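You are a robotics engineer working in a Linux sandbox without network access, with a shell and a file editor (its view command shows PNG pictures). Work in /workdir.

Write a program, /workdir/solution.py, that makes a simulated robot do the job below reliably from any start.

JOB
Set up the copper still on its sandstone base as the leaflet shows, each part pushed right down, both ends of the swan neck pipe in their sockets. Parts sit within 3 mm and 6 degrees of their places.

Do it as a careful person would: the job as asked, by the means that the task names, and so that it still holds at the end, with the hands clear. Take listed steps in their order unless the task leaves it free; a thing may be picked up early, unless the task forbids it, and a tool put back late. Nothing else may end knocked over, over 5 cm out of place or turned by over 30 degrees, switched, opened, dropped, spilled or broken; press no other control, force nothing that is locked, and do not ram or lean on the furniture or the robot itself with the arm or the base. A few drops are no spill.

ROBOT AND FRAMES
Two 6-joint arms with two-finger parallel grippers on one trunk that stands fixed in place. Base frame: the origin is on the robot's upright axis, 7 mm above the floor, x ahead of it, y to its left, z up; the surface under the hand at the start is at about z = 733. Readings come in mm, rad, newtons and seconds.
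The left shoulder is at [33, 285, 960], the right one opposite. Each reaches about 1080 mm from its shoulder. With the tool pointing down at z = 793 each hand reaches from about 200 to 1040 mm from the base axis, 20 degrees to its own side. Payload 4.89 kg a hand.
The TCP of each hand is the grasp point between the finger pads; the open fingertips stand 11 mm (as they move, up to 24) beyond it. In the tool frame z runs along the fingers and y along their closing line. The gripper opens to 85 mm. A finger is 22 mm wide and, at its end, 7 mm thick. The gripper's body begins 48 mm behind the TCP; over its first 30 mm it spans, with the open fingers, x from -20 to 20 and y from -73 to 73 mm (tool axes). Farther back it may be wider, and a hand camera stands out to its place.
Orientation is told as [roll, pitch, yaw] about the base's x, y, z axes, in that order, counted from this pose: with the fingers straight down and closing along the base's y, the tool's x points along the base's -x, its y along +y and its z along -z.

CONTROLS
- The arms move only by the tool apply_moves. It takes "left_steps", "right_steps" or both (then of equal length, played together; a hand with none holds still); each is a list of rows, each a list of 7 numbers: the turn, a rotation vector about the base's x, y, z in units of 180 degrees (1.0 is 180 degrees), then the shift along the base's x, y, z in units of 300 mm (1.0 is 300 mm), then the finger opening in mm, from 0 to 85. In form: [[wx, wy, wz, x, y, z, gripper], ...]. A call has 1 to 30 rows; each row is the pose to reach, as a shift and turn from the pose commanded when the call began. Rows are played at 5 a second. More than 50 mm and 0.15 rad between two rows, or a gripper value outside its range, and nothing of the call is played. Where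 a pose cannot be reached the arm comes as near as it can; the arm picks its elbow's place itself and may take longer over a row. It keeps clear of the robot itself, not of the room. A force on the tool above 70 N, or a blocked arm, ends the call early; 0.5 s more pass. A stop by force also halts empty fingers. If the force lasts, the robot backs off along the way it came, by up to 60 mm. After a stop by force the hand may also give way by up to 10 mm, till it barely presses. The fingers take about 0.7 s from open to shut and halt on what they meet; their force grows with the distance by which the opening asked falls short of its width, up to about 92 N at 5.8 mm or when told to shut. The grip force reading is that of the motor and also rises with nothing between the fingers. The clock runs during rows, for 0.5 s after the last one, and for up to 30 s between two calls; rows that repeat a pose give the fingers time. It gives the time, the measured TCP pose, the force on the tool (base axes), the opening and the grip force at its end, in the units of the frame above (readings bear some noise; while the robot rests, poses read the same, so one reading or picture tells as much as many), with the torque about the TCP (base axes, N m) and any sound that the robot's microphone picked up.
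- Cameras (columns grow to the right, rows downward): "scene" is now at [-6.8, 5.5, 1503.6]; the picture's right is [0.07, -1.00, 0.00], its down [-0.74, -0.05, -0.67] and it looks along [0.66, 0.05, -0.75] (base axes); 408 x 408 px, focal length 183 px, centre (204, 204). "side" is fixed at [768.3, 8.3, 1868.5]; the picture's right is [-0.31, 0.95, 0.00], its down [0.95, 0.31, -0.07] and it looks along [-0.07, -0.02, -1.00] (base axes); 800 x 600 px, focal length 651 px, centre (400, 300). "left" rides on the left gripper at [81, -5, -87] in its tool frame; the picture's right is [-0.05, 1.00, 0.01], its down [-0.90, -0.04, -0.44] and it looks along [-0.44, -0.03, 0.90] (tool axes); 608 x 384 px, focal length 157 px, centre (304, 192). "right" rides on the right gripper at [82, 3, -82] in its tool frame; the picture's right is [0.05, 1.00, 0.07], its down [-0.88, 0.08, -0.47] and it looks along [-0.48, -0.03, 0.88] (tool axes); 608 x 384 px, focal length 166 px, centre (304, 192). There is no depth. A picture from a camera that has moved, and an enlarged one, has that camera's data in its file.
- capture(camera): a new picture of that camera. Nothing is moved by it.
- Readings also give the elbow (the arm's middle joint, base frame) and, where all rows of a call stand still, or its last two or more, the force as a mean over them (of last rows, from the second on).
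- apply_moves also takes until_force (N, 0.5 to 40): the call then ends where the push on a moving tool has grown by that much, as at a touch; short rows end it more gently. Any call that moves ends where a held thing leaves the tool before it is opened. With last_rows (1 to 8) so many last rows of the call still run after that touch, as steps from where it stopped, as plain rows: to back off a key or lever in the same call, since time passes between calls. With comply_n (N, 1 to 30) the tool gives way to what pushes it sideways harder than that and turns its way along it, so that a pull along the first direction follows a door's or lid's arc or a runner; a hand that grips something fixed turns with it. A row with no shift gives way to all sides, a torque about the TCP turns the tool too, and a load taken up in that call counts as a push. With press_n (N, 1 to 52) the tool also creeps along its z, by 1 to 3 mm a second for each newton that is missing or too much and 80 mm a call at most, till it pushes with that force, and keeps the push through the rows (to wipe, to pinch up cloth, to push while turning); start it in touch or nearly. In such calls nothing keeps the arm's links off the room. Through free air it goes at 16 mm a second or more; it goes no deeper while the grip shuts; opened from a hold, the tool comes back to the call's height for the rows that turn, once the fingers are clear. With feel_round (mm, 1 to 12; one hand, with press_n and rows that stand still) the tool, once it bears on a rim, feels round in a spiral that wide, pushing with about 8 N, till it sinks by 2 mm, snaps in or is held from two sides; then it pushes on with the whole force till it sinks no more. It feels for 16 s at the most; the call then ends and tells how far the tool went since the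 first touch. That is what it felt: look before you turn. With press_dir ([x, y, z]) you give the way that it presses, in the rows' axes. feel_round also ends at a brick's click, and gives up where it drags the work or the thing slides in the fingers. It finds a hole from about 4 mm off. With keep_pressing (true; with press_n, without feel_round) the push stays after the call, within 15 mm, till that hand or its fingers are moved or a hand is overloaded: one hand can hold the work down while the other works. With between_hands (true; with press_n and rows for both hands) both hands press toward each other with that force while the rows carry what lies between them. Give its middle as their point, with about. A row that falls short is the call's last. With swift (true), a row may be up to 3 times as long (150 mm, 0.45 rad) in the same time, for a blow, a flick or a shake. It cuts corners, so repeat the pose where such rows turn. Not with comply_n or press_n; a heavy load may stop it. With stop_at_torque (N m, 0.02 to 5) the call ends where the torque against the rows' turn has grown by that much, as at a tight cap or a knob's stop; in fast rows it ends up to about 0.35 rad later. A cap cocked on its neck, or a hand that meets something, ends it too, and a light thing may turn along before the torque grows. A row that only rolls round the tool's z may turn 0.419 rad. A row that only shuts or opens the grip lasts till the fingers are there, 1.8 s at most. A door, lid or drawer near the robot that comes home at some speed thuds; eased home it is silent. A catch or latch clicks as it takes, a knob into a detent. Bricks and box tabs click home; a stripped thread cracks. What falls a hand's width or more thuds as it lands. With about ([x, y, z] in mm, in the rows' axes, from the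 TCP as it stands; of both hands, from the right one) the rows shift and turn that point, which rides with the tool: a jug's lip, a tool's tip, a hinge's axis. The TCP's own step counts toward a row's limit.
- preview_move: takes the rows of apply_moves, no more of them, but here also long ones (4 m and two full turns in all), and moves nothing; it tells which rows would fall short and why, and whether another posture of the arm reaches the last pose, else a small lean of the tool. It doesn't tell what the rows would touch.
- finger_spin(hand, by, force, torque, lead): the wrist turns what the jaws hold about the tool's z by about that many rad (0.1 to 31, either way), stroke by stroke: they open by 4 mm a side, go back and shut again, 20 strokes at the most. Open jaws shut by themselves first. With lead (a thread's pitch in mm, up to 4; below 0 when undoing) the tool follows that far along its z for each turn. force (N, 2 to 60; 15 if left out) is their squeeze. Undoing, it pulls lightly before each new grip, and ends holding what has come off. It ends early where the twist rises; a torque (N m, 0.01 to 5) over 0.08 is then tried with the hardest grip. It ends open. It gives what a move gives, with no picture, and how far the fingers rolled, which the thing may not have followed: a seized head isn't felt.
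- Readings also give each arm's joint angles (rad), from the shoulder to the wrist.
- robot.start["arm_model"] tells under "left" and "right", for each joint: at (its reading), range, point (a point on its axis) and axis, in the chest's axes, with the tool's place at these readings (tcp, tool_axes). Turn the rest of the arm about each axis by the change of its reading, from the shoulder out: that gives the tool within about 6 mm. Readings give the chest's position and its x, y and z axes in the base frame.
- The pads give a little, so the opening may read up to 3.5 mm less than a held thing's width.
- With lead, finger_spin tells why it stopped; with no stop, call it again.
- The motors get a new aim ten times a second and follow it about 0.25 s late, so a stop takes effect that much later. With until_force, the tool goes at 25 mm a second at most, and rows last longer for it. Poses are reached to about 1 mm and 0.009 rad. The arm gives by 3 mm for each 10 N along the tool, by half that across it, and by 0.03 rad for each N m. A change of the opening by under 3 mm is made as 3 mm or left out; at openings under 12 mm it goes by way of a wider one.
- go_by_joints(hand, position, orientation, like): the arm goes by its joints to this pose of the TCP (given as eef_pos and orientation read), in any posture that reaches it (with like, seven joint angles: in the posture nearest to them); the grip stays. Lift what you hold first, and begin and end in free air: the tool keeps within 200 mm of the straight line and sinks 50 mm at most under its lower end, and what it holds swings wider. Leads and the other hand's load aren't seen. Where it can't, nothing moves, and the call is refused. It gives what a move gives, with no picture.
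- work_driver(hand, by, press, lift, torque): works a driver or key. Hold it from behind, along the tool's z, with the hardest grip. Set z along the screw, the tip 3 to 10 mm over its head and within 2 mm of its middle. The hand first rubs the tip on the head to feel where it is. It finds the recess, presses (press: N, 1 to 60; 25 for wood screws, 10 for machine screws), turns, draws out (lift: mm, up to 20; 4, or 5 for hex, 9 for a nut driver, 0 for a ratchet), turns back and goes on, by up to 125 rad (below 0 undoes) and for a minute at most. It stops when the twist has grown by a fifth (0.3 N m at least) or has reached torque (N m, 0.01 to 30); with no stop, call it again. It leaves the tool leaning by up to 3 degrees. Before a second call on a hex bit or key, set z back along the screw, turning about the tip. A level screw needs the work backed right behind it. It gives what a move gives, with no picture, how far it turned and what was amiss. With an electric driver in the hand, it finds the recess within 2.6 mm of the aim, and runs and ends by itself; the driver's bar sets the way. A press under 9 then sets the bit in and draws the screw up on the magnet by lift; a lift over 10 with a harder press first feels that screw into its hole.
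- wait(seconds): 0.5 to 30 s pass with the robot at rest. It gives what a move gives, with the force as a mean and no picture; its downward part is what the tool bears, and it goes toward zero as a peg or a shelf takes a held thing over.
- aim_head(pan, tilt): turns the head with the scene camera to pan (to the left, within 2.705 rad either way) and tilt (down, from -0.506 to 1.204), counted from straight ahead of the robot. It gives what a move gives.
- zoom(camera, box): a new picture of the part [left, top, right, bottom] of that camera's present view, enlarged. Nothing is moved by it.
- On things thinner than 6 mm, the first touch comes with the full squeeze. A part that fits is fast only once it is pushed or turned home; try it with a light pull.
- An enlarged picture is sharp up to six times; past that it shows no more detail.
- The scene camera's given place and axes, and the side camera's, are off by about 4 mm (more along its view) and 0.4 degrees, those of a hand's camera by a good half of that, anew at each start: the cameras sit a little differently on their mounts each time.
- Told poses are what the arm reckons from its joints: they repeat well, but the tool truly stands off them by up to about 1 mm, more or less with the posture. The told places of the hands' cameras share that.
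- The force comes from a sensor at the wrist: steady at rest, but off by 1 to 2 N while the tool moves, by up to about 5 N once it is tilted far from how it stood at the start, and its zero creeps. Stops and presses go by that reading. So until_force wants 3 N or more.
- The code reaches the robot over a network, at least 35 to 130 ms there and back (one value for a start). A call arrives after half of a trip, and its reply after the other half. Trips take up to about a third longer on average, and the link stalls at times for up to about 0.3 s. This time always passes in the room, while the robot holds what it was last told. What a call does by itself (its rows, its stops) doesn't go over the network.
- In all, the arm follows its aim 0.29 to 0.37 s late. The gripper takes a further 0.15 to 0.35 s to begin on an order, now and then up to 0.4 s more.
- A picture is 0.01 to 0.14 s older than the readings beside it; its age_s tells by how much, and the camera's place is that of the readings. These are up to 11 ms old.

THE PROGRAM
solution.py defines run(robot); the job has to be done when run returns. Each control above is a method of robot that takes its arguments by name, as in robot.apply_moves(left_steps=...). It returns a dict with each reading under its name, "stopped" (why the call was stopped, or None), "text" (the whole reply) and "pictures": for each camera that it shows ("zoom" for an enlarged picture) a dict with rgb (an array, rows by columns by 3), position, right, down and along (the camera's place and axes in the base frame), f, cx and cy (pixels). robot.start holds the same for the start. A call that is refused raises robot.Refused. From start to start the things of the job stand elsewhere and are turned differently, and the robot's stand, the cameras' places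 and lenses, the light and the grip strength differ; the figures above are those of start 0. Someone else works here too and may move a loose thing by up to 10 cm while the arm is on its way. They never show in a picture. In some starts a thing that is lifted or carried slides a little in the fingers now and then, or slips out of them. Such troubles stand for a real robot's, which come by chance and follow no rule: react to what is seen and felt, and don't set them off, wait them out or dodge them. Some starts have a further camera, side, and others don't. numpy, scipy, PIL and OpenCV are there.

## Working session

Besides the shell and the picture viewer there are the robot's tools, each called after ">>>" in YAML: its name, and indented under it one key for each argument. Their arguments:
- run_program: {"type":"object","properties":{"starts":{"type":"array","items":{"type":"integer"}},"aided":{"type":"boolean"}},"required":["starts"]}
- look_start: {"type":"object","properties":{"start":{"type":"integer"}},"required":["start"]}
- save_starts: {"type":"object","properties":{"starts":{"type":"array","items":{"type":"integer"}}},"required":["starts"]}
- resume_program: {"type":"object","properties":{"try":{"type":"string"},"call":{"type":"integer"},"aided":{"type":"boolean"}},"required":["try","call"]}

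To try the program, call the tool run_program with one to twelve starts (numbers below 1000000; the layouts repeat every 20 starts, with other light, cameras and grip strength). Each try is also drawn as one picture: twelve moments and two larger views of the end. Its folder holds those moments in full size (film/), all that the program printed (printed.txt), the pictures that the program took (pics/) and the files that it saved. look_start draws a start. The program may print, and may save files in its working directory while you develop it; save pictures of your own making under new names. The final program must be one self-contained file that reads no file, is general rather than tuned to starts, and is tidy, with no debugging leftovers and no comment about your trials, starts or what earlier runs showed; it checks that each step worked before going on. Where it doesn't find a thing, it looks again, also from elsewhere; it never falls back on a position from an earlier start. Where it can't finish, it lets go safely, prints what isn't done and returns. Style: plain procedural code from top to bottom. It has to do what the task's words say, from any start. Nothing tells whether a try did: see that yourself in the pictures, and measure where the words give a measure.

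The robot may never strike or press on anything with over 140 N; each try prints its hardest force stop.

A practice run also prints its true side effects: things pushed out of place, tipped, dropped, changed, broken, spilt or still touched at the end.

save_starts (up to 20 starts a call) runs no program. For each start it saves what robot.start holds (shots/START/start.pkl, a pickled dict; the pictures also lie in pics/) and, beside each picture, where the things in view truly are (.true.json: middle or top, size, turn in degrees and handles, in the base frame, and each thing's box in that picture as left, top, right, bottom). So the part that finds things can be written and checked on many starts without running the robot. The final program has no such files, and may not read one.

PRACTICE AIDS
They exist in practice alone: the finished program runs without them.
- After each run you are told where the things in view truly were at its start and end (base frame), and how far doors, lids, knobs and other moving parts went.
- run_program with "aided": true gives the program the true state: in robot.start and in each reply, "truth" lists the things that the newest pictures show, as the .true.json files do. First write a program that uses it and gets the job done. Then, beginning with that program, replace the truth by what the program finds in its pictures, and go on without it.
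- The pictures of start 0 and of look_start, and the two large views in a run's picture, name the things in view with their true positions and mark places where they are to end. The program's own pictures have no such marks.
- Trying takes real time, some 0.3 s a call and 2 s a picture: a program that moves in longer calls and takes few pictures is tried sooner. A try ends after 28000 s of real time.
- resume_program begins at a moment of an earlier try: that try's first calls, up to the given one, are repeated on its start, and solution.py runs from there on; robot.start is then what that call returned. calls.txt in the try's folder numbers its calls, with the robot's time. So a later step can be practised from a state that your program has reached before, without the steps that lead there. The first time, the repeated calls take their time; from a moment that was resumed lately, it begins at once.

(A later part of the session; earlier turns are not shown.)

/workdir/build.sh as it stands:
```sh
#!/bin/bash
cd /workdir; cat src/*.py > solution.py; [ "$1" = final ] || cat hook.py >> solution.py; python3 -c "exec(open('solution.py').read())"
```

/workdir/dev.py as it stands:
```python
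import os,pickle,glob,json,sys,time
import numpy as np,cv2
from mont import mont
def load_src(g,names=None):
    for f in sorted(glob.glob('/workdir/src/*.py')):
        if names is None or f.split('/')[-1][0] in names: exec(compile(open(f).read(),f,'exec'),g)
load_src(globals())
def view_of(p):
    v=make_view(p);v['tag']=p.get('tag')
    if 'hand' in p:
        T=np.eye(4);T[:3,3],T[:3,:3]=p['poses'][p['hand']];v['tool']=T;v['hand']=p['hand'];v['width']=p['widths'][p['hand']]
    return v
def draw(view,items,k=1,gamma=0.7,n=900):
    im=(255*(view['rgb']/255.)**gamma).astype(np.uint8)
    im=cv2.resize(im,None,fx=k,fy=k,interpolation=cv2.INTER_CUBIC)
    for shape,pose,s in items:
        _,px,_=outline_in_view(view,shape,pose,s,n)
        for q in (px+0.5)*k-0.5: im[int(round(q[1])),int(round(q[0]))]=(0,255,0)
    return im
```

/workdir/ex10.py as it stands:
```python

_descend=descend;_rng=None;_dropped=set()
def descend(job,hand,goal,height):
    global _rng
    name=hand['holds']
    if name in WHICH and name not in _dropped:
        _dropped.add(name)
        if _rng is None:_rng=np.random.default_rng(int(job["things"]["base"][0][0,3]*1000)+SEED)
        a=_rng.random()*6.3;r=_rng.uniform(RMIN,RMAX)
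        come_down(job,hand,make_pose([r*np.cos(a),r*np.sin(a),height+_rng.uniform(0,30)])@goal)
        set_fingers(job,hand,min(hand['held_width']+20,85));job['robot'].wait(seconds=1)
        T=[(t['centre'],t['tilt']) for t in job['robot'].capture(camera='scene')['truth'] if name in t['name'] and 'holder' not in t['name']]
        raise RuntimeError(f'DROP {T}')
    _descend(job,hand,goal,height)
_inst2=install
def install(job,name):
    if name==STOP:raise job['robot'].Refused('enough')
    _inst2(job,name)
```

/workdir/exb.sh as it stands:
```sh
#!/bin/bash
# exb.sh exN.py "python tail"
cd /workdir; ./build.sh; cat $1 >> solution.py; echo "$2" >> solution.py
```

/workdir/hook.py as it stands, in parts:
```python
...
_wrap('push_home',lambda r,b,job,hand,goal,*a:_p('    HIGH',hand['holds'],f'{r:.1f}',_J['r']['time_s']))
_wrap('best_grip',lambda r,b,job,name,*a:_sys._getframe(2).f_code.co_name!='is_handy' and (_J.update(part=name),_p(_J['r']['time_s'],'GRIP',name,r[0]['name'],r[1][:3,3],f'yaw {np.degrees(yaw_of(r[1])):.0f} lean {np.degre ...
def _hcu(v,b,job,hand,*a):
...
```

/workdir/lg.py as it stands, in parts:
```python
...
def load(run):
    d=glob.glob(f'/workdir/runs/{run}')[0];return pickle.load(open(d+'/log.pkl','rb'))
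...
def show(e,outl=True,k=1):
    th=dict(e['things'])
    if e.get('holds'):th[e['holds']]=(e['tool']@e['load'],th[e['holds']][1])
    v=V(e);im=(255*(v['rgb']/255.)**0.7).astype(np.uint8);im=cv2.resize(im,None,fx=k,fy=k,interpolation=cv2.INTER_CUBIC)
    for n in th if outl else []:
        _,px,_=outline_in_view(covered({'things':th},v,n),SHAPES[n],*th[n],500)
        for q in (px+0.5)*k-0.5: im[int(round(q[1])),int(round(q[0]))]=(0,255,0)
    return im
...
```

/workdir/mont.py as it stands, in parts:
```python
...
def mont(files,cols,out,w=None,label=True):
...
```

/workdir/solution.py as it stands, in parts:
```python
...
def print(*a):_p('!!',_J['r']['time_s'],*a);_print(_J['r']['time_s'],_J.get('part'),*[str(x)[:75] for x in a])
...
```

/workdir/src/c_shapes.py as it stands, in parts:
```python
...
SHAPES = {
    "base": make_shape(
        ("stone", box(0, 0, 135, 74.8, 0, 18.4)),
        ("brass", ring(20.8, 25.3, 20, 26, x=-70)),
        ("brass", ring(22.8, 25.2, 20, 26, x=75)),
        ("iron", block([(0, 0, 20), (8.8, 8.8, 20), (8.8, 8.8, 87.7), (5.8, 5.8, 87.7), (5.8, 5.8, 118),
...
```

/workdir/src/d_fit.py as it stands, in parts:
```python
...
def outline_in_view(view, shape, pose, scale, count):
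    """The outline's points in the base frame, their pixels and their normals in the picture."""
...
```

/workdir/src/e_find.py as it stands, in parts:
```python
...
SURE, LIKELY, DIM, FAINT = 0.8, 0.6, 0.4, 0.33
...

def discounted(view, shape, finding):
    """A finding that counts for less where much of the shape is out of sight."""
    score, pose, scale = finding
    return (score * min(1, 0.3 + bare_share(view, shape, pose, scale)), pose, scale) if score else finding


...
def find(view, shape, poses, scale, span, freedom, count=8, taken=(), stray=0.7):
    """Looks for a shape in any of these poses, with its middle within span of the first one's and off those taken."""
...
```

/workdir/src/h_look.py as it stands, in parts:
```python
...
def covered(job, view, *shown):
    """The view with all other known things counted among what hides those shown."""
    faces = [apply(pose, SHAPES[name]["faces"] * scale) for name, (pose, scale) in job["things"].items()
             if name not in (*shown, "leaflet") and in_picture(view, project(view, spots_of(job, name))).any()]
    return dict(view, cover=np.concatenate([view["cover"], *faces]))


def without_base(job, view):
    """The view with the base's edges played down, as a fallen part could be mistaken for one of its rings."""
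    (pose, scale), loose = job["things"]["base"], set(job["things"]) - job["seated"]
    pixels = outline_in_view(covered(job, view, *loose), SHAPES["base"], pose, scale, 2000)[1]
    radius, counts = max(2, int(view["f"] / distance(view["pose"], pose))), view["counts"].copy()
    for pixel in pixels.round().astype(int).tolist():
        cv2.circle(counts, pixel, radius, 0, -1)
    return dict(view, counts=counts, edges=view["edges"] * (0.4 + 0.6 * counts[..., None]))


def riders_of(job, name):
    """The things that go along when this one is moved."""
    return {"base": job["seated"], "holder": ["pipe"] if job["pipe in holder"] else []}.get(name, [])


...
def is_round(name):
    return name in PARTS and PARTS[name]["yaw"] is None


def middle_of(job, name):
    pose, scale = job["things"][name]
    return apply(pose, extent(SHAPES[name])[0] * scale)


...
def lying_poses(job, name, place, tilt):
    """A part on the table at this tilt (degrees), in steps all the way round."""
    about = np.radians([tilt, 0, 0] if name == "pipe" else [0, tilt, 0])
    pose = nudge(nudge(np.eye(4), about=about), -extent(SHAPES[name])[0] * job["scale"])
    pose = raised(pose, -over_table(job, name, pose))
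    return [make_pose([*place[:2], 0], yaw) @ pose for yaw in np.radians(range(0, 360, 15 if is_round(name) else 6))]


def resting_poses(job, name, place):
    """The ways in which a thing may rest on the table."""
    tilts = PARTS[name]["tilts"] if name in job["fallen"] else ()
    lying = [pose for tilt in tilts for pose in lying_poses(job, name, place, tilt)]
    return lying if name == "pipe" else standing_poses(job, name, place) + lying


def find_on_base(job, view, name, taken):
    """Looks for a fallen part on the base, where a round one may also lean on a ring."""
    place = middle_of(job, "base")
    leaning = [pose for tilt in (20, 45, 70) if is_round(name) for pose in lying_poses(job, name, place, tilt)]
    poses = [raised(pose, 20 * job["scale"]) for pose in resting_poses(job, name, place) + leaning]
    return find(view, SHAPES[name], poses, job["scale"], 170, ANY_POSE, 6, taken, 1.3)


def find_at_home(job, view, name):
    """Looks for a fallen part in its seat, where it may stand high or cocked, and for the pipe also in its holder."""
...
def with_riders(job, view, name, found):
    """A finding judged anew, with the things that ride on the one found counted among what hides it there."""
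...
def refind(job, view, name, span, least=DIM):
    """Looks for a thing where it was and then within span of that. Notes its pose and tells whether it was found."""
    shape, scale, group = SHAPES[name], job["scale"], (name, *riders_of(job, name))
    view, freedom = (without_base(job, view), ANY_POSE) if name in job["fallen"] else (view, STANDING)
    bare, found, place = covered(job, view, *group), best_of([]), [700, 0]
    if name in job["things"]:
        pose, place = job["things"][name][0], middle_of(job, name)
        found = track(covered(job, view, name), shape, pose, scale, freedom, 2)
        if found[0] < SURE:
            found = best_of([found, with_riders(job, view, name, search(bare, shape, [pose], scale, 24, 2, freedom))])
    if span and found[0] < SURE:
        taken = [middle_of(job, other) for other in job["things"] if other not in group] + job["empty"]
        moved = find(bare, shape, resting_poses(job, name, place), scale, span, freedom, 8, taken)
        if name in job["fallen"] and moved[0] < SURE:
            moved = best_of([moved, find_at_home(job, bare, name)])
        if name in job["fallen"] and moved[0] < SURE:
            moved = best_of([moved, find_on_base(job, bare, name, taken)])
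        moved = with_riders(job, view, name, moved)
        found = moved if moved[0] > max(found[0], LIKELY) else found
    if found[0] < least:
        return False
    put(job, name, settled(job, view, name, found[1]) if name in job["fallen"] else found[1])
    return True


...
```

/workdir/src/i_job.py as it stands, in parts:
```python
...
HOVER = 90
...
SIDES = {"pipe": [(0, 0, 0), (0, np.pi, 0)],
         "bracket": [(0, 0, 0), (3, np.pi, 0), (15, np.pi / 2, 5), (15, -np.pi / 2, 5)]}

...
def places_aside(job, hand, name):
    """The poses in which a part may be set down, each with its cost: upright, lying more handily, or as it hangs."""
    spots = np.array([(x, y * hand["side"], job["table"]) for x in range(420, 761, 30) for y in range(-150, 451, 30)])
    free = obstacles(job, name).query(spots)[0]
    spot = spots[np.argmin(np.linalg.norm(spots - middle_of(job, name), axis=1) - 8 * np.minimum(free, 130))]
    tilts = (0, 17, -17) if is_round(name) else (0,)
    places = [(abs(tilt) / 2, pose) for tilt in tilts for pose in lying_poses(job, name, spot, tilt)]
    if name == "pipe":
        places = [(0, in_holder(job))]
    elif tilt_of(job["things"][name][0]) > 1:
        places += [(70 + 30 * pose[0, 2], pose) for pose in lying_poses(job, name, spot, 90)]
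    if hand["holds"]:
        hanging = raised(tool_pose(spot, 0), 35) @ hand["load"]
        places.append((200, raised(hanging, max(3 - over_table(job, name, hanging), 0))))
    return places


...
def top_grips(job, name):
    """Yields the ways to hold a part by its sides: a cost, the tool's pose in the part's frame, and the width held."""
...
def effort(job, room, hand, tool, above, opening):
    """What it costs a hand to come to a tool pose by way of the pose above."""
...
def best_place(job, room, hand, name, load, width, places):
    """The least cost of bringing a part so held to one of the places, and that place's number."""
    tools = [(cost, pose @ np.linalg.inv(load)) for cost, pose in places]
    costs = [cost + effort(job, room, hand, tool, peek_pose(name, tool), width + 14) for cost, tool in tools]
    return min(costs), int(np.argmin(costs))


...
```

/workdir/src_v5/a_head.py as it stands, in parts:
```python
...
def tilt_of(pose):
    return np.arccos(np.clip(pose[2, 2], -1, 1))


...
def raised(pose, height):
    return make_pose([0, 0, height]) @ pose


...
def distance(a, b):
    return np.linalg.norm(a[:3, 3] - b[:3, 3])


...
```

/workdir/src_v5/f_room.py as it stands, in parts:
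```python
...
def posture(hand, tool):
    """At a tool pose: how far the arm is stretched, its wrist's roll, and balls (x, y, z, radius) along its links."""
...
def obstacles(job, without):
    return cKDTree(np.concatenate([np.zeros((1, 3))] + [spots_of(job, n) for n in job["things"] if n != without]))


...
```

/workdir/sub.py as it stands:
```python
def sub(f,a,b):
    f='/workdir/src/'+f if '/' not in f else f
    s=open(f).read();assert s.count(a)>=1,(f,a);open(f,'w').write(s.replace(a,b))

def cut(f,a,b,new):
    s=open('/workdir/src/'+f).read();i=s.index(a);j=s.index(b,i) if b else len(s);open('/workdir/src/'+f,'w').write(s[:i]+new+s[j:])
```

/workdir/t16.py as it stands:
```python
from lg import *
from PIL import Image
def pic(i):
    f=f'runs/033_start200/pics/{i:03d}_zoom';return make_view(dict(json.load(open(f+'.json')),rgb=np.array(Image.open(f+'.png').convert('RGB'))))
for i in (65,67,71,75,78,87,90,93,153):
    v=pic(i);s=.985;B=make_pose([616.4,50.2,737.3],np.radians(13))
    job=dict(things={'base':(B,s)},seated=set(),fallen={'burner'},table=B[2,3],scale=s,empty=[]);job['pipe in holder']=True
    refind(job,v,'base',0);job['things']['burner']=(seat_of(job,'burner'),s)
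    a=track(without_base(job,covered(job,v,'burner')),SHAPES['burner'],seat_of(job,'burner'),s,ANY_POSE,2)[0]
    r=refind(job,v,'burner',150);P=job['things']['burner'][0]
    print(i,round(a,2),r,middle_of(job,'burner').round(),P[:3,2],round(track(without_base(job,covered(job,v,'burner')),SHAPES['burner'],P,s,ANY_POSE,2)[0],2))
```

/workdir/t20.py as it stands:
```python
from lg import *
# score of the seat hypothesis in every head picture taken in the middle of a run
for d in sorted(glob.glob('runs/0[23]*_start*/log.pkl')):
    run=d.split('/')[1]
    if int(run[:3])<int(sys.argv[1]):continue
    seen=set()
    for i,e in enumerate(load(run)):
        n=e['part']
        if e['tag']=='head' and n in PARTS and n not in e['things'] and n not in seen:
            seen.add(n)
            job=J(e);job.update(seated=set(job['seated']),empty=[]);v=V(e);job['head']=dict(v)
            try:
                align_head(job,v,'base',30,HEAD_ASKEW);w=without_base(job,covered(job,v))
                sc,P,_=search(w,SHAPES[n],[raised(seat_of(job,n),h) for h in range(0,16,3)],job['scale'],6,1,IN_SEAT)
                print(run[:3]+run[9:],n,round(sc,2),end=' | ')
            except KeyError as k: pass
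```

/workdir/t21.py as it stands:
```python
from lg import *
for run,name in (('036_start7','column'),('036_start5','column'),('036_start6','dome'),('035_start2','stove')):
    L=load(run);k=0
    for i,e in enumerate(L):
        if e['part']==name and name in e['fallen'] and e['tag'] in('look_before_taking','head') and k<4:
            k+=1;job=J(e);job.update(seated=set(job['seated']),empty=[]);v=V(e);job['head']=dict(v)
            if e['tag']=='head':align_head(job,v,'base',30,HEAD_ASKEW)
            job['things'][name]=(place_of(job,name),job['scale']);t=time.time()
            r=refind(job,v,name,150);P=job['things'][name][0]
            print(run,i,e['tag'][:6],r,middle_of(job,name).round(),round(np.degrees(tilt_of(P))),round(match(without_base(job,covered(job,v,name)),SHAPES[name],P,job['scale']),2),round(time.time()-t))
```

```bash
cd /workdir && python3 - <<'E'
from sub import *
cut('h_look.py','def without_base','def riders_of','''def without_still(job, view):
    """The view with the edges of the base and the seated parts played down, as they could pass for a fallen part's."""
    counts, loose = view["counts"].copy(), set(job["things"]) - {"base", *job["seated"]}
    for name in ("base", *job["seated"]):
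        pose, scale = job["things"][name]
        pixels = outline_in_view(covered(job, view, name, *loose), SHAPES[name], pose, scale, 2000)[1]
        radius = max(2, int(view["f"] / distance(view["pose"], pose)))
        for pixel in pixels.round().astype(int).tolist():
            cv2.circle(counts, pixel, radius, 0, -1)
    return dict(view, counts=counts, edges=view["edges"] * (0.4 + 0.6 * counts[..., None]))


''')
cut('h_look.py','''    if span and found[0] < SURE:''','''    if found[0] < least''','''    if span and name in job["fallen"]:
        found = likelier(found, find_at_home(job, bare, name))
    taken = [middle_of(job, other) for other in job["things"] if other not in group] + job["empty"]
    if span and found[0] < SURE:
        moved = find(bare, shape, resting_poses(job, name, place), scale, span, freedom, 8, taken)
        found = likelier(found, with_riders(job, view, name, moved))
    if span and found[0] < SURE and name in job["fallen"]:
        found = likelier(found, find_on_base(job, bare, name, taken))
''')
sub('e_find.py','''def discounted(''','''def likelier(known, rival):
    return rival if rival[0] > max(known[0], LIKELY) else known


def discounted(''')
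E
sed -i 's/without_base/without_still/g' src/*.py t16.py t18.py t20.py t21.py; python3 t21.py; python3 t16.py
```

```text
036_start7 44 look_b True [728. 173. 903.] 42 0.96 1
036_start7 46 look_b True [728. 174. 904.] 42 0.94 1
036_start7 47 look_b True [728. 173. 903.] 42 0.94 1
036_start7 49 look_b True [728. 173. 904.] 42 0.92 1
036_start5 44 look_b True [707. -33. 895.] 43 0.93 1
036_start5 46 look_b True [707. -32. 893.] 43 0.79 9
036_start5 47 look_b True [703. -40. 895.] 44 0.88 1
036_start5 48 look_b True [708. -33. 896.] 43 0.81 1
036_start6 75 head True [777. -18. 958.] 58 0.9 1
036_start6 76 look_b True [775. -15. 958.] 54 0.77 1
035_start2 29 head True [736.  14. 784.] 1 0.95 1
035_start2 31 look_b False [736.  13. 784.] 0 0.0 0
035_start2 32 head True [736.  14. 784.] 1 0.94 1
035_start2 34 look_b True [736.  14. 784.] 0 0.88 1
65 0.35 False [549.  34. 777.] [0. 0. 1.] 0.35
67 0.26 True [559.  25. 776.] [ 0.78 -0.62  0.  ] 0.76
71 0.35 True [559.  25. 776.] [ 0.76 -0.66 -0.01] 0.89
75 0.35 False [549.  34. 777.] [0. 0. 1.] 0.35
78 0.31 True [559.  25. 776.] [ 0.75 -0.66 -0.02] 0.74
87 0.34 False [549.  34. 777.] [0. 0. 1.] 0.34
90 0.39 True [559.  26. 776.] [ 0.73 -0.68 -0.01] 0.74
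93 0.36 False [549.  35. 777.] [0. 0. 1.] 0.36
153 0.04 False [549.  33. 777.] [0. 0. 1.] 0.04
```

```bash
cd /workdir && sed -i "s/!='is_handy'/!='can_take'/" hook.py && ./exb.sh ex10.py "SEED,WHICH,STOP,RMIN,RMAX=3,list(PARTS),None,0,8"
```

```text
(no output)
```

>>> run_program:
  starts: [5,7,8]
  aided: true

```text
start 5: the simulator could not run this start; take another

start 7: the simulator could not run this start; take another

start 8: the simulator could not run this start; take another
```

```bash
cd /workdir && df -h . /tmp | cat; du -sh runs; ls runs | tail -5; ls runs/037* 2>/dev/null | head; python3 -c "exec(open('solution.py').read());print('ok')"; free -g | head -2
```

```text
Filesystem      Size  Used Avail Use% Mounted on
/dev/vda        252G  8.8G   73G  11% /
/dev/vda        252G  8.8G   73G  11% /
7.3G	runs
036_start7
036_start8
037_start5
037_start7
037_start8
runs/037_start5:
pics
printed.txt
solution.py

runs/037_start7:
pics
printed.txt
solution.py

               total        used        free      shared  buff/cache   available
Mem:               3           0           3           0           0           3
Traceback (most recent call last):
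  File "<string>", line 1, in <module>
    exec(open('solution.py').read());print('ok')
                                     ~~~~~^^^^^^
  File "<string>", line 1698, in print
KeyError: 'r'
```

```bash
cd /workdir && for s in 5 7 8; do echo == $s; tail -5 runs/037_start$s/printed.txt | cut -c1-200; ls runs/037_start$s/pics | wc -l; ls -la --time-style=full-iso runs/037_start$s/pics | tail -1;  ls -la --time-style=full-iso runs/037_start$s/solution.py; done
```

```text
== 5
68.8 burner Trouble: stopped in row 2 (left hand): the held thing left the tool; the co
72.2 burner Trouble: the burner is not where it was.
88
-rw-r--r-- 1 agent agent 324145 1970-01-01 00:00:00.000000000 +0000 112_zoom.png
-rw-r--r-- 1 agent agent 85228 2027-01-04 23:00:43.221753176 +0000 runs/037_start5/solution.py
== 7
74.5 burner Trouble: DROP [([730.0, 175.0, 780.0], 0)].
124.8 stove Trouble: DROP [([730.0, 175.0, 789.0], 0)].
181.0 pot Trouble: DROP [([730.0, 176.0, 849.0], 0)].
120
-rw-r--r-- 1 agent agent 297574 1970-01-01 00:00:00.000000000 +0000 172_zoom.png
-rw-r--r-- 1 agent agent 85228 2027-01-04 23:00:35.010019572 +0000 runs/037_start7/solution.py
== 8
71.1 burner Trouble: DROP [([678.0, -102.0, 772.0], 0)].
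88.6 burner Trouble: stopped in row 3 (right hand): the held thing left the tool; the c
104
-rw-r--r-- 1 agent agent 269880 1970-01-01 00:00:00.000000000 +0000 151_zoom.png
-rw-r--r-- 1 agent agent 85228 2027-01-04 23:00:35.391299315 +0000 runs/037_start8/solution.py
```

>>> run_program:
  starts: [25,27,28]
  aided: true

```text
start 25: the program ran to its end; ended at 678 s after 367 calls; force stops 0; side effects: none; picture: runs/038_start25/film.png
truly, at the start (base frame, mm): sandstone still base middle [718.0, -103.0, 800.0], turned -82.0 degrees; brass spirit burner middle [782.0, 230.0, 762.0], turned 146.0 degrees; iron stove drum middle [881.0, -190.0, 770.0], turned -174.0 degrees; copper still pot middle [688.0, -455.0, 779.0], turned -26.0 degrees; brass herb column middle [807.0, 70.0, 762.0], turned -114.0 degrees; copper onion dome middle [499.0, 288.0, 771.0], turned -95.0 degrees; blue scent flask middle [576.0, -203.0, 772.0], turned 113.0 degrees; iron ring bracket middle [644.0, -368.0, 755.0], turned 174.0 degrees; copper cooler drum middle [576.0, 69.0, 785.0], turned -27.0 degrees; copper swan neck pipe middle [833.0, -383.0, 803.0], turned -50.0 degrees; pipe holder middle [833.0, -383.0, 780.0], turned -50.0 degrees
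truly, at the end (base frame, mm): sandstone still base middle [718.0, -103.0, 800.0], turned -82.0 degrees; brass spirit burner middle [707.0, -37.0, 782.0], turned 125.0 degrees; iron stove drum middle [708.0, -37.0, 789.0], turned -159.0 degrees; copper still pot middle [709.0, -37.0, 845.0], turned 174.0 degrees; brass herb column middle [709.0, -37.0, 891.0], turned 24.0 degrees; copper onion dome middle [709.0, -37.0, 929.0], turned -96.0 degrees; blue scent flask middle [728.0, -174.0, 791.0], turned 37.0 degrees; iron ring bracket middle [653.0, -285.0, 749.0], turned 69.0 degrees; copper cooler drum middle [576.0, 69.0, 785.0], turned -27.0 degrees; copper swan neck pipe middle [833.0, -383.0, 803.0], turned -50.0 degrees
66.1 burner Trouble: the burner is not between the fingers.
85.2 burner Trouble: DROP [([708.0, -38.0, 782.0], 0)].
178.0 stove Trouble: DROP [([699.0, -35.0, 793.0], 7)].
192.2 stove Trouble: the stove is not between the fingers.
245.1 pot Trouble: DROP [([709.0, -38.0, 845.0], 0)].
300.9 column Trouble: DROP [([707.0, -40.0, 894.0], 40)].
305.7 column Trouble: stopped in row 3 (left hand): the held thing left the tool; the co
397.2 dome Trouble: DROP [([707.0, -33.0, 933.0], 38)].
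420.4 dome Trouble: the left hand fell short.
421.4 dome Trouble: the left hand fell short.
422.3 dome Trouble: the left hand fell short.
423.2 dome Trouble: the left hand fell short.
553.2 flask Trouble: DROP [([728.0, -175.0, 791.0], 0)].
612.7 bracket Trouble: DROP [([653.0, -285.0, 749.0], 166)].
622.4 bracket Trouble: no hand can take the bracket where it is to go.
627.2 bracket Trouble: no hand can take the bracket where it is to go.
635.5 bracket Trouble: no hand can take the bracket where it is to go.
638.8 bracket Trouble: no hand can take the bracket where it is to go.
642.2 bracket Trouble: no hand can take the bracket where it is to go.
645.7 bracket Trouble: no hand can take the bracket where it is to go.
654.0 bracket Trouble: no hand can take the bracket where it is to go.
657.5 bracket Trouble: no hand can take the bracket where it is to go.
660.8 bracket Trouble: no hand can take the bracket where it is to go.
664.0 bracket Trouble: no hand can take the bracket where it is to go.
672.3 bracket Trouble: no hand can take the bracket where it is to go.
672.3 bracket Stopped: the bracket won't go in.
677.4 bracket Not done: bracket, cooler, pipe
ENDS burn 1.5/0 stov 0.8/0 pot 1.0/0 colu 1.0/0 dome 1.1/0 flas 0.3/0 brac 170.4/166 cool 297.8/0 pipe 331.2/0
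cpu 192

start 27: the program ran to its end; ended at 578 s after 369 calls; force stops 0; side effects: none; picture: runs/038_start27/film.png
truly, at the start (base frame, mm): sandstone still base middle [727.0, 101.0, 800.0], turned -92.0 degrees; brass spirit burner middle [612.0, 61.0, 759.0], turned 101.0 degrees; iron stove drum middle [675.0, 434.0, 768.0], turned 97.0 degrees; copper still pot middle [602.0, 315.0, 777.0], turned -163.0 degrees; brass herb column middle [778.0, -151.0, 759.0], turned 139.0 degrees; copper onion dome middle [893.0, 230.0, 769.0], turned 26.0 degrees; blue scent flask middle [534.0, -345.0, 770.0], turned 149.0 degrees; iron ring bracket middle [651.0, -192.0, 751.0], turned -138.0 degrees; copper cooler drum middle [772.0, 292.0, 784.0], turned 76.0 degrees; copper swan neck pipe middle [957.0, -152.0, 803.0], turned -117.0 degrees; pipe holder middle [957.0, -152.0, 779.0], turned -117.0 degrees
truly, at the end (base frame, mm): sandstone still base middle [727.0, 102.0, 800.0], turned -92.0 degrees; brass spirit burner middle [729.0, 174.0, 780.0], turned 134.0 degrees; iron stove drum middle [730.0, 174.0, 789.0], turned 80.0 degrees; copper still pot middle [730.0, 174.0, 849.0], turned -176.0 degrees; brass herb column middle [730.0, 173.0, 899.0], turned 169.0 degrees; copper onion dome middle [730.0, 174.0, 941.0], turned 23.0 degrees; blue scent flask middle [724.0, 22.0, 791.0], turned 148.0 degrees; iron ring bracket middle [741.0, 23.0, 842.0], turned -92.0 degrees; copper cooler drum middle [724.0, 23.0, 872.0], turned 29.0 degrees; copper swan neck pipe middle [726.0, 98.0, 955.0], turned -93.0 degrees
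72.8 burner Trouble: DROP [([729.0, 175.0, 780.0], 0)].
123.2 stove Trouble: DROP [([733.0, 181.0, 792.0], 6)].
178.5 pot Trouble: DROP [([729.0, 174.0, 854.0], 15)].
231.2 column Trouble: DROP [([730.0, 175.0, 899.0], 0)].
283.2 dome Trouble: DROP [([730.0, 177.0, 947.0], 21)].
332.1 flask Trouble: DROP [([724.0, 23.0, 791.0], 0)].
369.1 bracket Trouble: DROP [([659.0, -114.0, 751.0], 0)].
439.8 cooler Trouble: DROP [([725.0, 24.0, 872.0], 2)].
487.3 pipe Trouble: DROP [([548.0, 190.0, 745.0], 87)].
504.2 pipe Trouble: no hand can take the pipe where it is to go.
577.5 pipe The still is set up.
ENDS burn 0.8/0 stov 1.0/0 pot 1.1/0 colu 1.8/0 dome 1.0/0 flas 1.6/0 brac 0.6/2 cool 0.7/2 pipe 1.3/2
cpu 79

start 28: the program ran to its end; ended at 903 s after 511 calls; force stops 0; side effects: none; picture: runs/038_start28/film.png
truly, at the start (base frame, mm): sandstone still base middle [605.0, -94.0, 792.0], turned 174.0 degrees; brass spirit burner middle [513.0, -445.0, 751.0], turned -179.0 degrees; iron stove drum middle [861.0, -179.0, 759.0], turned -37.0 degrees; copper still pot middle [549.0, 95.0, 769.0], turned 43.0 degrees; brass herb column middle [685.0, 98.0, 751.0], turned -114.0 degrees; copper onion dome middle [566.0, 220.0, 760.0], turned -179.0 degrees; blue scent flask middle [890.0, 233.0, 762.0], turned -138.0 degrees; iron ring bracket middle [515.0, -290.0, 743.0], turned -150.0 degrees; copper cooler drum middle [698.0, -265.0, 776.0], turned -112.0 degrees; copper swan neck pipe middle [851.0, -377.0, 795.0], turned -137.0 degrees; pipe holder middle [851.0, -377.0, 771.0], turned -137.0 degrees
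truly, at the end (base frame, mm): sandstone still base middle [605.0, -94.0, 792.0], turned 174.0 degrees; brass spirit burner middle [678.0, -102.0, 772.0], turned -122.0 degrees; iron stove drum middle [679.0, -102.0, 780.0], turned -38.0 degrees; copper still pot middle [678.0, -102.0, 841.0], turned -16.0 degrees; brass herb column middle [678.0, -102.0, 891.0], turned 159.0 degrees; copper onion dome middle [678.0, -103.0, 933.0], turned -72.0 degrees; blue scent flask middle [527.0, -87.0, 782.0], turned -170.0 degrees; iron ring bracket middle [525.0, -103.0, 834.0], turned 174.0 degrees; copper cooler drum middle [527.0, -85.0, 863.0], turned -95.0 degrees; copper swan neck pipe middle [602.0, -93.0, 947.0], turned 173.0 degrees
101.5 burner Trouble: DROP [([678.0, -102.0, 772.0], 0)].
153.2 stove Trouble: DROP [([677.0, -103.0, 780.0], 0)].
213.1 pot Trouble: DROP [([678.0, -102.0, 841.0], 0)].
261.9 column Trouble: stopped in row 5 (right hand): the held thing left the tool; the c
293.1 column Trouble: DROP [([675.0, -103.0, 896.0], 20)].
298.9 column Trouble: the column doesn't show in the fingers.
310.1 column Trouble: the column doesn't show in the fingers.
314.8 column Trouble: the column doesn't show in the fingers.
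456.0 dome Trouble: DROP [([679.0, -98.0, 938.0], 19)].
462.2 dome Trouble: stopped in row 4 (left hand): the held thing left the tool; the co
488.6 dome Trouble: the column doesn't show in its seat.
598.1 flask Trouble: the flask is not between the fingers.
613.4 flask Trouble: stopped in row 3 (left hand): the held thing left the tool; the co
624.0 flask Trouble: DROP [([528.0, -86.0, 782.0], 0)].
702.8 bracket Trouble: DROP [([506.0, -38.0, 767.0], 6)].
785.2 cooler Trouble: DROP [([527.0, -86.0, 863.0], 2)].
847.3 pipe Trouble: DROP [([603.0, -94.0, 947.0], 1)].
902.4 pipe The still is set up.
ENDS burn 1.1/0 stov 2.1/0 pot 1.1/0 colu 1.2/0 dome 2.0/0 flas 0.7/0 brac 0.6/2 cool 1.4/2 pipe 1.7/2
cpu 153
```

```bash
cd /workdir && grep -n "" runs/038_start25/trace.txt | sed -n '/397.2/,/423.2/p' | cut -c1-140 | grep -v "check_load" | head -30; grep -n "" runs/038_start25/trace.txt | sed -n '/423.2/,/553.2/p' | cut -c1-140 | grep "GRIP\|!!\|HIGH" | head; grep -n "" runs/038_start25/trace.txt | sed -n '/612.7/,/635.5/p' | cut -c1-140 | grep bracket;  python3 - <<'E'
from lg import *
L=load('038_start25')
S=pickle.load(open('runs/038_start25/states.pkl','rb'));job=S[-1][2]
print(middle_of(job,'bracket'),job['things']['bracket'][0][:3,:3],job['table'])
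mont([show(L[-1]),show(L[-1],False)],2,'/tmp/a.png',800)
for t,n,j in S:
    if 419<t<425:h=j['hands']['left'];print(t,h['tool'][:3,3],h['aim'][:3,3],np.degrees(np.pi-tilt_of(h['tool'])),posture(h,h['tool'])[:2],h['holds'],h['failed'][-1][:3,3])
E
```

```text
333:!! 397.2 Trouble: DROP [([707.0, -33.0, 933.0], 38)].
337:    load change [-7.3 -1.  24.9] [  1.3 -10.6   0.4] w 52.8
338:    66 refind T base 0.98 [ 0.4 -0.1  0. ] 1.000
339:    bare 1.0
340:    66 check_seated T column 1.00 [ 0.5  0.1 -0.1] 1.000
341:    66 check_seated column 1.00 [ 2.2 -0.4 -0. ] 1.000
342:    SEATED column True [0.3 1.5] tilt 2.6
343:    lower 8 False z 975.0 dev [ 0.2  0.1 -0.1] [0.2, -0.2, 1.3]
347:    load change [-6.7  0.  -2.9] [  0.2 -19.6  -0.6] w 52.8
348:    ease dev [ 0.1 -0.8  0.5]
349:    lower 4 True z 953.4 dev [ 0.3 -0.2  0. ] [0.3, -0.8, 2.5]
350:    lower 15 True z 953.4 dev [0.1 0.2 0. ] [0.2, -0.5, 2.9]
351:    lower 30 True z 953.3 dev [0.2 0.4 0. ] [0.8, -0.5, 3.3]
352:    HIGH dome 1.6 416.4
353:    68 refind T base 0.99 [ 0. -0.  0.] 0.999
354:    ease dev [-0.5  0.1 -0.3]
355:    CENTRE [ 0.1 -0.1 -0. ] [-0.9  0.1 -1.7]
356:420.4 EXTRA {'left hand out of reach, approached as far as the arm can': 'row 3 (row 3: joint 3 at its end (1 is at the shoulder); short
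357:!! 420.4 Trouble: the left hand fell short.
358:421.4 EXTRA {'left hand out of reach, approached as far as the arm can': 'row 1 (row 1: joint 3 at its end (1 is at the shoulder); short
359:!! 421.4 Trouble: the left hand fell short.
360:422.3 EXTRA {'left hand out of reach, approached as far as the arm can': 'row 1 (row 1: joint 3 at its end (1 is at the shoulder); short
361:!! 422.3 Trouble: the left hand fell short.
362:423.2 EXTRA {'left hand out of reach, approached as far as the arm can': 'row 1 (row 1: joint 3 at its end (1 is at the shoulder); short
363:!! 423.2 Trouble: the left hand fell short.
371:431.9 GRIP dome right [708.6 -34.5 939.3] yaw 81 lean 15
380:456.9 GRIP dome right [708.9 -34.6 937.6] yaw 81 lean 16
392:500.8 GRIP dome right [480.5 -59.4 771.1] yaw 90 lean -0
396:504.3 GRIP dome right [480.  -59.7 770.1] yaw 95 lean 1
419:    HIGH dome 0.7 528.1
425:531.6 GRIP flask right [ 574.6 -204.5  780.9] yaw 77 lean 0
430:536.4 GRIP flask right [ 576.1 -202.8  780.9] yaw 81 lean -0
440:!! 553.2 Trouble: DROP [([728.0, -175.0, 791.0], 0)].
503:620.6 GRIP bracket right [ 773.7 -167.3  854.6] yaw 8 lean -0
504:    97 refind T bracket 0.01 [-0.1  1.2 -5.9] 1.000
505:    97 refind bracket 0.01 [-5.9 -0.7  0.4] 1.000
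506:    97 find_at_home bracket 0.04 [-7.3 -7.8 -9.7] 1.000
507:    97 FIND bracket 0.82 [ 677.1 -295.7  765.7] 167
510:!! 622.4 Trouble: no hand can take the bracket where it is to go.
511:    98 refind T bracket 0.73 [0.7 0.4 0.2] 1.000
512:    98 refind bracket 0.73 [0.7 0.4 0.2] 1.000
513:    98 find_at_home bracket 0.10 [ 18.2 -14.1  32.3] 1.000
514:    98 FIND bracket 0.73 [ 677.9 -294.7  767.1] 166
515:    98 FIND bracket 0.00
518:!! 627.2 Trouble: no hand can take the bracket where it is to go.
519:    99 refind T bracket 0.74 [-0.3 -0.1  0.5] 1.000
520:    99 refind bracket 0.74 [-0.3 -0.1  0.5] 1.000
521:    99 find_at_home bracket 0.02 [-17.3   4.7  -9.9] 1.000
522:    99 FIND bracket 0.74 [ 679.6 -295.3  756.4] 13
523:    99 FIND bracket 0.00
526:!! 635.5 Trouble: no hand can take the bracket where it is to go.
[ 652.23 -285.18  748.55] [[ 0.91 -0.36  0.22]
 [-0.35 -0.93 -0.09]
 [ 0.24  0.01 -0.97]] 742.3501933526113
420.4 [726.8 -27.6 968.1] [726.8 -27.6 968.1] 29.52964131375676 (np.float64(816.5203178061638), np.float64(0.668600613057001)) None [ 736.59  -26.02 1009.8 ]
421.4 [725.5 -27.8 977.6] [725.5 -27.8 977.6] 29.1751000746633 (np.float64(816.4676501514062), np.float64(0.6710898940280928)) None [ 440.  560. 1120.]
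422.3 [723.4 -26.6 989.4] [723.4 -26.6 989.4] 28.827273867945173 (np.float64(816.8095822984604), np.float64(0.6714545898444272)) None [ 440.  560. 1120.]
423.2 [ 721.1  -25.5 1000. ] [ 721.1  -25.5 1000. ] 28.709422752553003 (np.float64(817.0525320696099), np.float64(0.6728607169595486)) None [ 440.  560. 1120.]
```

View /tmp/a.png

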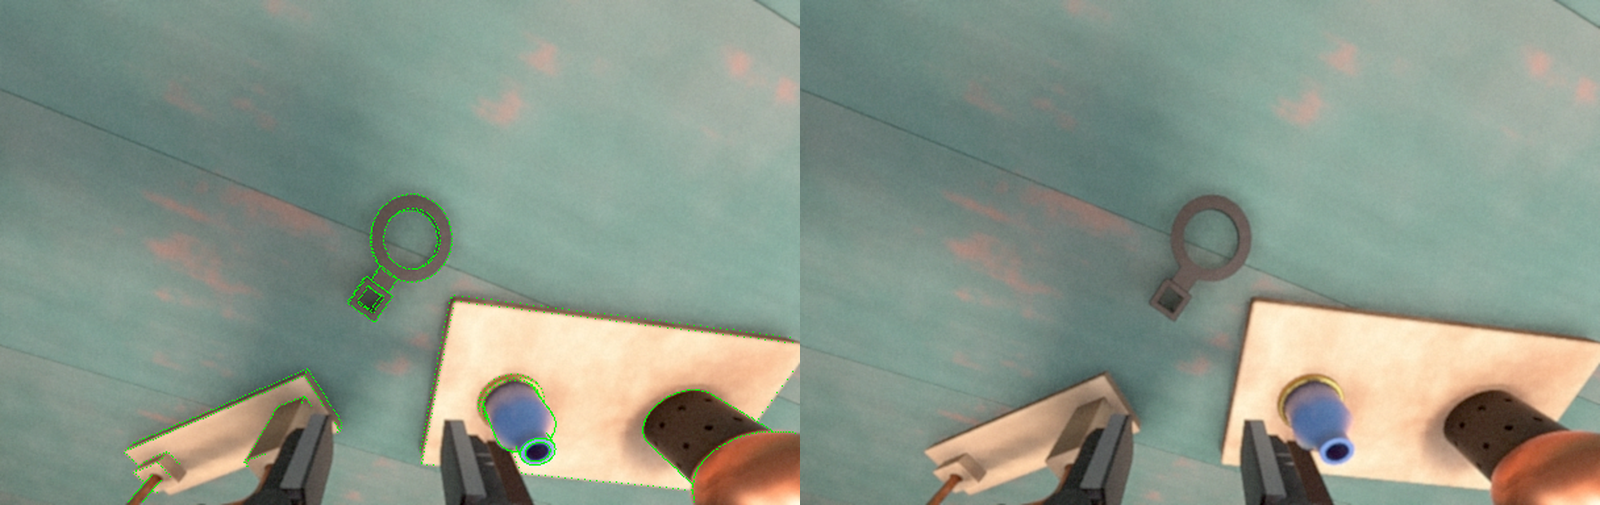

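```bash
cd /workdir && cat > t22.py <<'E'
from lg import *
S=pickle.load(open('runs/038_start25/states.pkl','rb'));job=S[-1][2];name='bracket'
pose,room=job['things'][name][0],obstacles(job,name)
for hand in job['hands'].values():
    places=places_aside(job,hand,name)
    out=[]
    for extra,grip,width in top_grips(job,name):
        tool=pose@grip;c=effort(job,room,hand,tool,raised(tool,HOVER),width+20)
        if c<np.inf:
            b=best_place(job,room,hand,name,np.linalg.inv(grip),width,places)
            out.append(f'{extra} {np.degrees(np.arctan2(grip[0,2],-grip[2,2])):.0f} c{c:.0f} p{b[0]:.0f}')
    print(hand['name'],out)
E
python3 t22.py; grep -h "bracket" runs/0[23]*/trace.txt | grep -c "1[5-7][0-9]$"; grep -l "FIND bracket 0.[6-9].* 1[5-7][0-9]$" runs/0*/trace.txt
```

```text
left []
right ['33 -143 c6 pinf']
37
runs/031_start176/trace.txt
runs/038_start25/trace.txt
```

```bash
cd /workdir && python3 - <<'E'
from sub import *
sub('i_job.py','''         "bracket": [(0, 0, 0), (3, np.pi, 0), (15, np.pi / 2, 5), (15, -np.pi / 2, 5)]}''','''         "bracket": [(0, 0, 0), (3, np.pi, 0), (15, np.pi / 2, 5), (15, -np.pi / 2, 5), (25, 0, -12), (25, np.pi, -12)]}''')
sub('i_job.py','''    tilts = (0, 17, -17) if is_round(name) else (0,)
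''','''    tilts, lying = ((0, 17, -17), 90) if is_round(name) else ((0, -30, -45), 195)
''')
sub('i_job.py','lying_poses(job, name, spot, 90)]','lying_poses(job, name, spot, lying)]')
E
python3 t22.py; grep -n "" runs/038_start25/calls.txt | awk '$2>621 && $2<628'; python3 - <<'E'
import pickle
S=pickle.load(open('/workdir/runs/038_start25/states.pkl','rb'));print([t for t,n,j in S if n=='bracket'][:5])
E
```

```text
left ['25 143 c8 p73', '55 143 c8 p72']
right ['25 143 c8 p69', '25 -143 c4 p66', '33 -143 c6 p68', '55 143 c7 p68', '55 -143 c3 p66']
341:341 622.4 s apply_moves
342:342 622.4 s zoom
343:343 627.2 s apply_moves
344:344 627.2 s zoom
[593.3, 612.7, 622.4, 627.2, 635.5]
```

```bash
cd /workdir && ./exb.sh ex9.py "SEED,PROB,NEAR,WHICH=1,0,110,[];RUN,NAME,K='038_start25','bracket',2;_run=_resumed"
```

```text
(no output)
```

>>> resume_program:
  try: "038_start25"
  call: 342
  aided: true

```text
start 25: the program ran to its end; ended at 1207 s after 260 calls; force stops 0; side effects: none; picture: runs/039_start25/film.png
truly, at the start (base frame, mm): sandstone still base middle [718.0, -103.0, 800.0], turned -82.0 degrees; brass spirit burner middle [782.0, 230.0, 762.0], turned 146.0 degrees; iron stove drum middle [881.0, -190.0, 770.0], turned -174.0 degrees; copper still pot middle [688.0, -455.0, 779.0], turned -26.0 degrees; brass herb column middle [807.0, 70.0, 762.0], turned -114.0 degrees; copper onion dome middle [499.0, 288.0, 771.0], turned -95.0 degrees; blue scent flask middle [576.0, -203.0, 772.0], turned 113.0 degrees; iron ring bracket middle [644.0, -368.0, 755.0], turned 174.0 degrees; copper cooler drum middle [576.0, 69.0, 785.0], turned -27.0 degrees; copper swan neck pipe middle [833.0, -383.0, 803.0], turned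 -50.0 degrees; pipe holder middle [833.0, -383.0, 780.0], turned -50.0 degrees
truly, at the end (base frame, mm): sandstone still base middle [695.0, -91.0, 800.0], turned -80.0 degrees; brass spirit burner middle [682.0, -24.0, 782.0], turned 128.0 degrees; iron stove drum middle [683.0, -24.0, 789.0], turned -157.0 degrees; copper still pot middle [684.0, -24.0, 845.0], turned 176.0 degrees; brass herb column middle [685.0, -24.0, 891.0], turned 26.0 degrees; copper onion dome middle [685.0, -23.0, 929.0], turned -94.0 degrees; blue scent flask middle [707.0, -162.0, 791.0], turned 39.0 degrees; iron ring bracket middle [509.0, -210.0, 749.0], turned -96.0 degrees; copper cooler drum middle [576.0, 69.0, 785.0], turned -27.0 degrees; copper swan neck pipe middle [833.0, -383.0, 803.0], turned -50.0 degrees
699.0 bracket Trouble the bracket stops 16 mm short of its seat
737.0 bracket Trouble the bracket stops 16 mm short of its seat
760.6 bracket Trouble the bracket stops 16 mm short of its seat
936.4 bracket Trouble the bracket stops 15 mm short of its seat
942.6 bracket Trouble the bracket slipped out or met something on its way down
979.8 bracket Trouble the bracket stops 15 mm short of its seat
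1097.1 bracket Trouble no hand can take the bracket where it is to go
1203.3 bracket Trouble no hand can take the bracket where it is to go
1206.8 bracket 6 False
ENDS burn 1.5/0 stov 0.7/0 pot 1.0/0 colu 1.8/0 dome 2.4/0 flas 1.2/0 brac 237.7/166 cool 277.6/0 pipe 349.6/0
cpu 119
```

```bash
cd /workdir && grep "GRIP\|!!\|bracket" runs/039_start25/trace.txt | grep -v "check_load\|find_at_home" | cut -c1-110 | head -24; echo ...; sed -n '/760.6/,/936.4/p' runs/039_start25/trace.txt | grep "GRIP\|FIND bracket 0.[5-9]" | cut -c1-110;  python3 - <<'E'
from lg import *
L=load('039_start25')
I=[i for i,e in enumerate(L) if e['tag']=='look_between_fingers'];print(I)
mont([show(L[i]) for i in (0,1,I[0],I[0]+1,I[1],I[1]+1,I[2]-1,I[2],I[2]+1)],3,'/tmp/a.png',600)
E
```

```text
622.4 GRIP bracket right [ 684.  -297.8  775.2] yaw -21 lean 24
    0 refind T bracket 0.74 [0.8 0.2 0.8] 1.000
    0 refind bracket 0.76 [1.  0.3 0.6] 1.000
    0 FIND bracket 0.76 [ 680.2 -295.1  752.4] 8
    0 FIND bracket 0.00
627.0 GRIP bracket right [ 676.3 -294.2  780.1] yaw -20 lean -8
    1 look_between_fingers T bracket 0.38 [-0.6 -0.3 -3.1] 1.000
    1 <genexpr> bracket 0.37 [-0.1  0.   0. ] 1.000
    1 <genexpr> bracket 0.24 [-2.2  0.8 -1.6] 1.000
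651.0 GRIP bracket right [ 627.3 -375.2  787.9] yaw -30 lean -0
    3 refind T bracket 0.42 [-0.8  1.  -0.7] 1.000
    3 refind bracket 0.49 [-0.8  1.  -7.7] 1.000
    3 FIND bracket 0.56 [ 623.7 -372.8  767.8] 164
    3 FIND bracket 0.00
652.4 GRIP bracket right [ 625.4 -374.   776.5] yaw -30 lean -5
    4 look_between_fingers T bracket 0.44 [-1.2  1.1  0.7] 1.000
    4 <genexpr> bracket 0.45 [-0.2  0.1  0.1] 1.000
    4 <genexpr> bracket 0.30 [-1.6  1.1 -0.3] 1.000
    HIGH bracket 15.8 696.5
!! 699.0 Trouble the bracket stops 16 mm short of its seat
    HIGH bracket 16.2 734.6
!! 737.0 Trouble the bracket stops 16 mm short of its seat
754.0 STOP stopped in row 2 (right hand): it sank and bears again, or is held from two side [(array([ 440.5,  
    HIGH bracket 15.7 758.1
...
    12 FIND bracket 0.83 [ 538.5 -128.5  767.1] 165
783.4 GRIP bracket right [ 543.  -123.4  776.4] yaw 45 lean 22
788.8 GRIP bracket right [ 543.9 -123.   774.9] yaw 45 lean 25
814.7 GRIP bracket right [ 477.7 -143.   776.9] yaw 168 lean 22
    16 FIND bracket 0.68 [ 483.5 -144.1  767.9] 166
820.5 GRIP bracket right [ 476.4 -142.4  775.5] yaw 168 lean 23
848.8 GRIP bracket right [ 477.3 -143.1  777.2] yaw 168 lean 22
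    19 FIND bracket 0.69 [ 482.4 -143.   755.8] 10
854.1 GRIP bracket right [ 483.8 -144.1  785.3] yaw 167 lean 4
882.4 GRIP bracket right [ 482.5 -137.7  778.2] yaw 156 lean 0
    22 FIND bracket 0.58 [ 484.3 -138.6  767.4] 164
884.0 GRIP bracket right [ 481.9 -137.7  775.7] yaw 156 lean -4
[1, 4, 14, 17, 20, 23, 32, 35, 38, 43, 46, 49]
```

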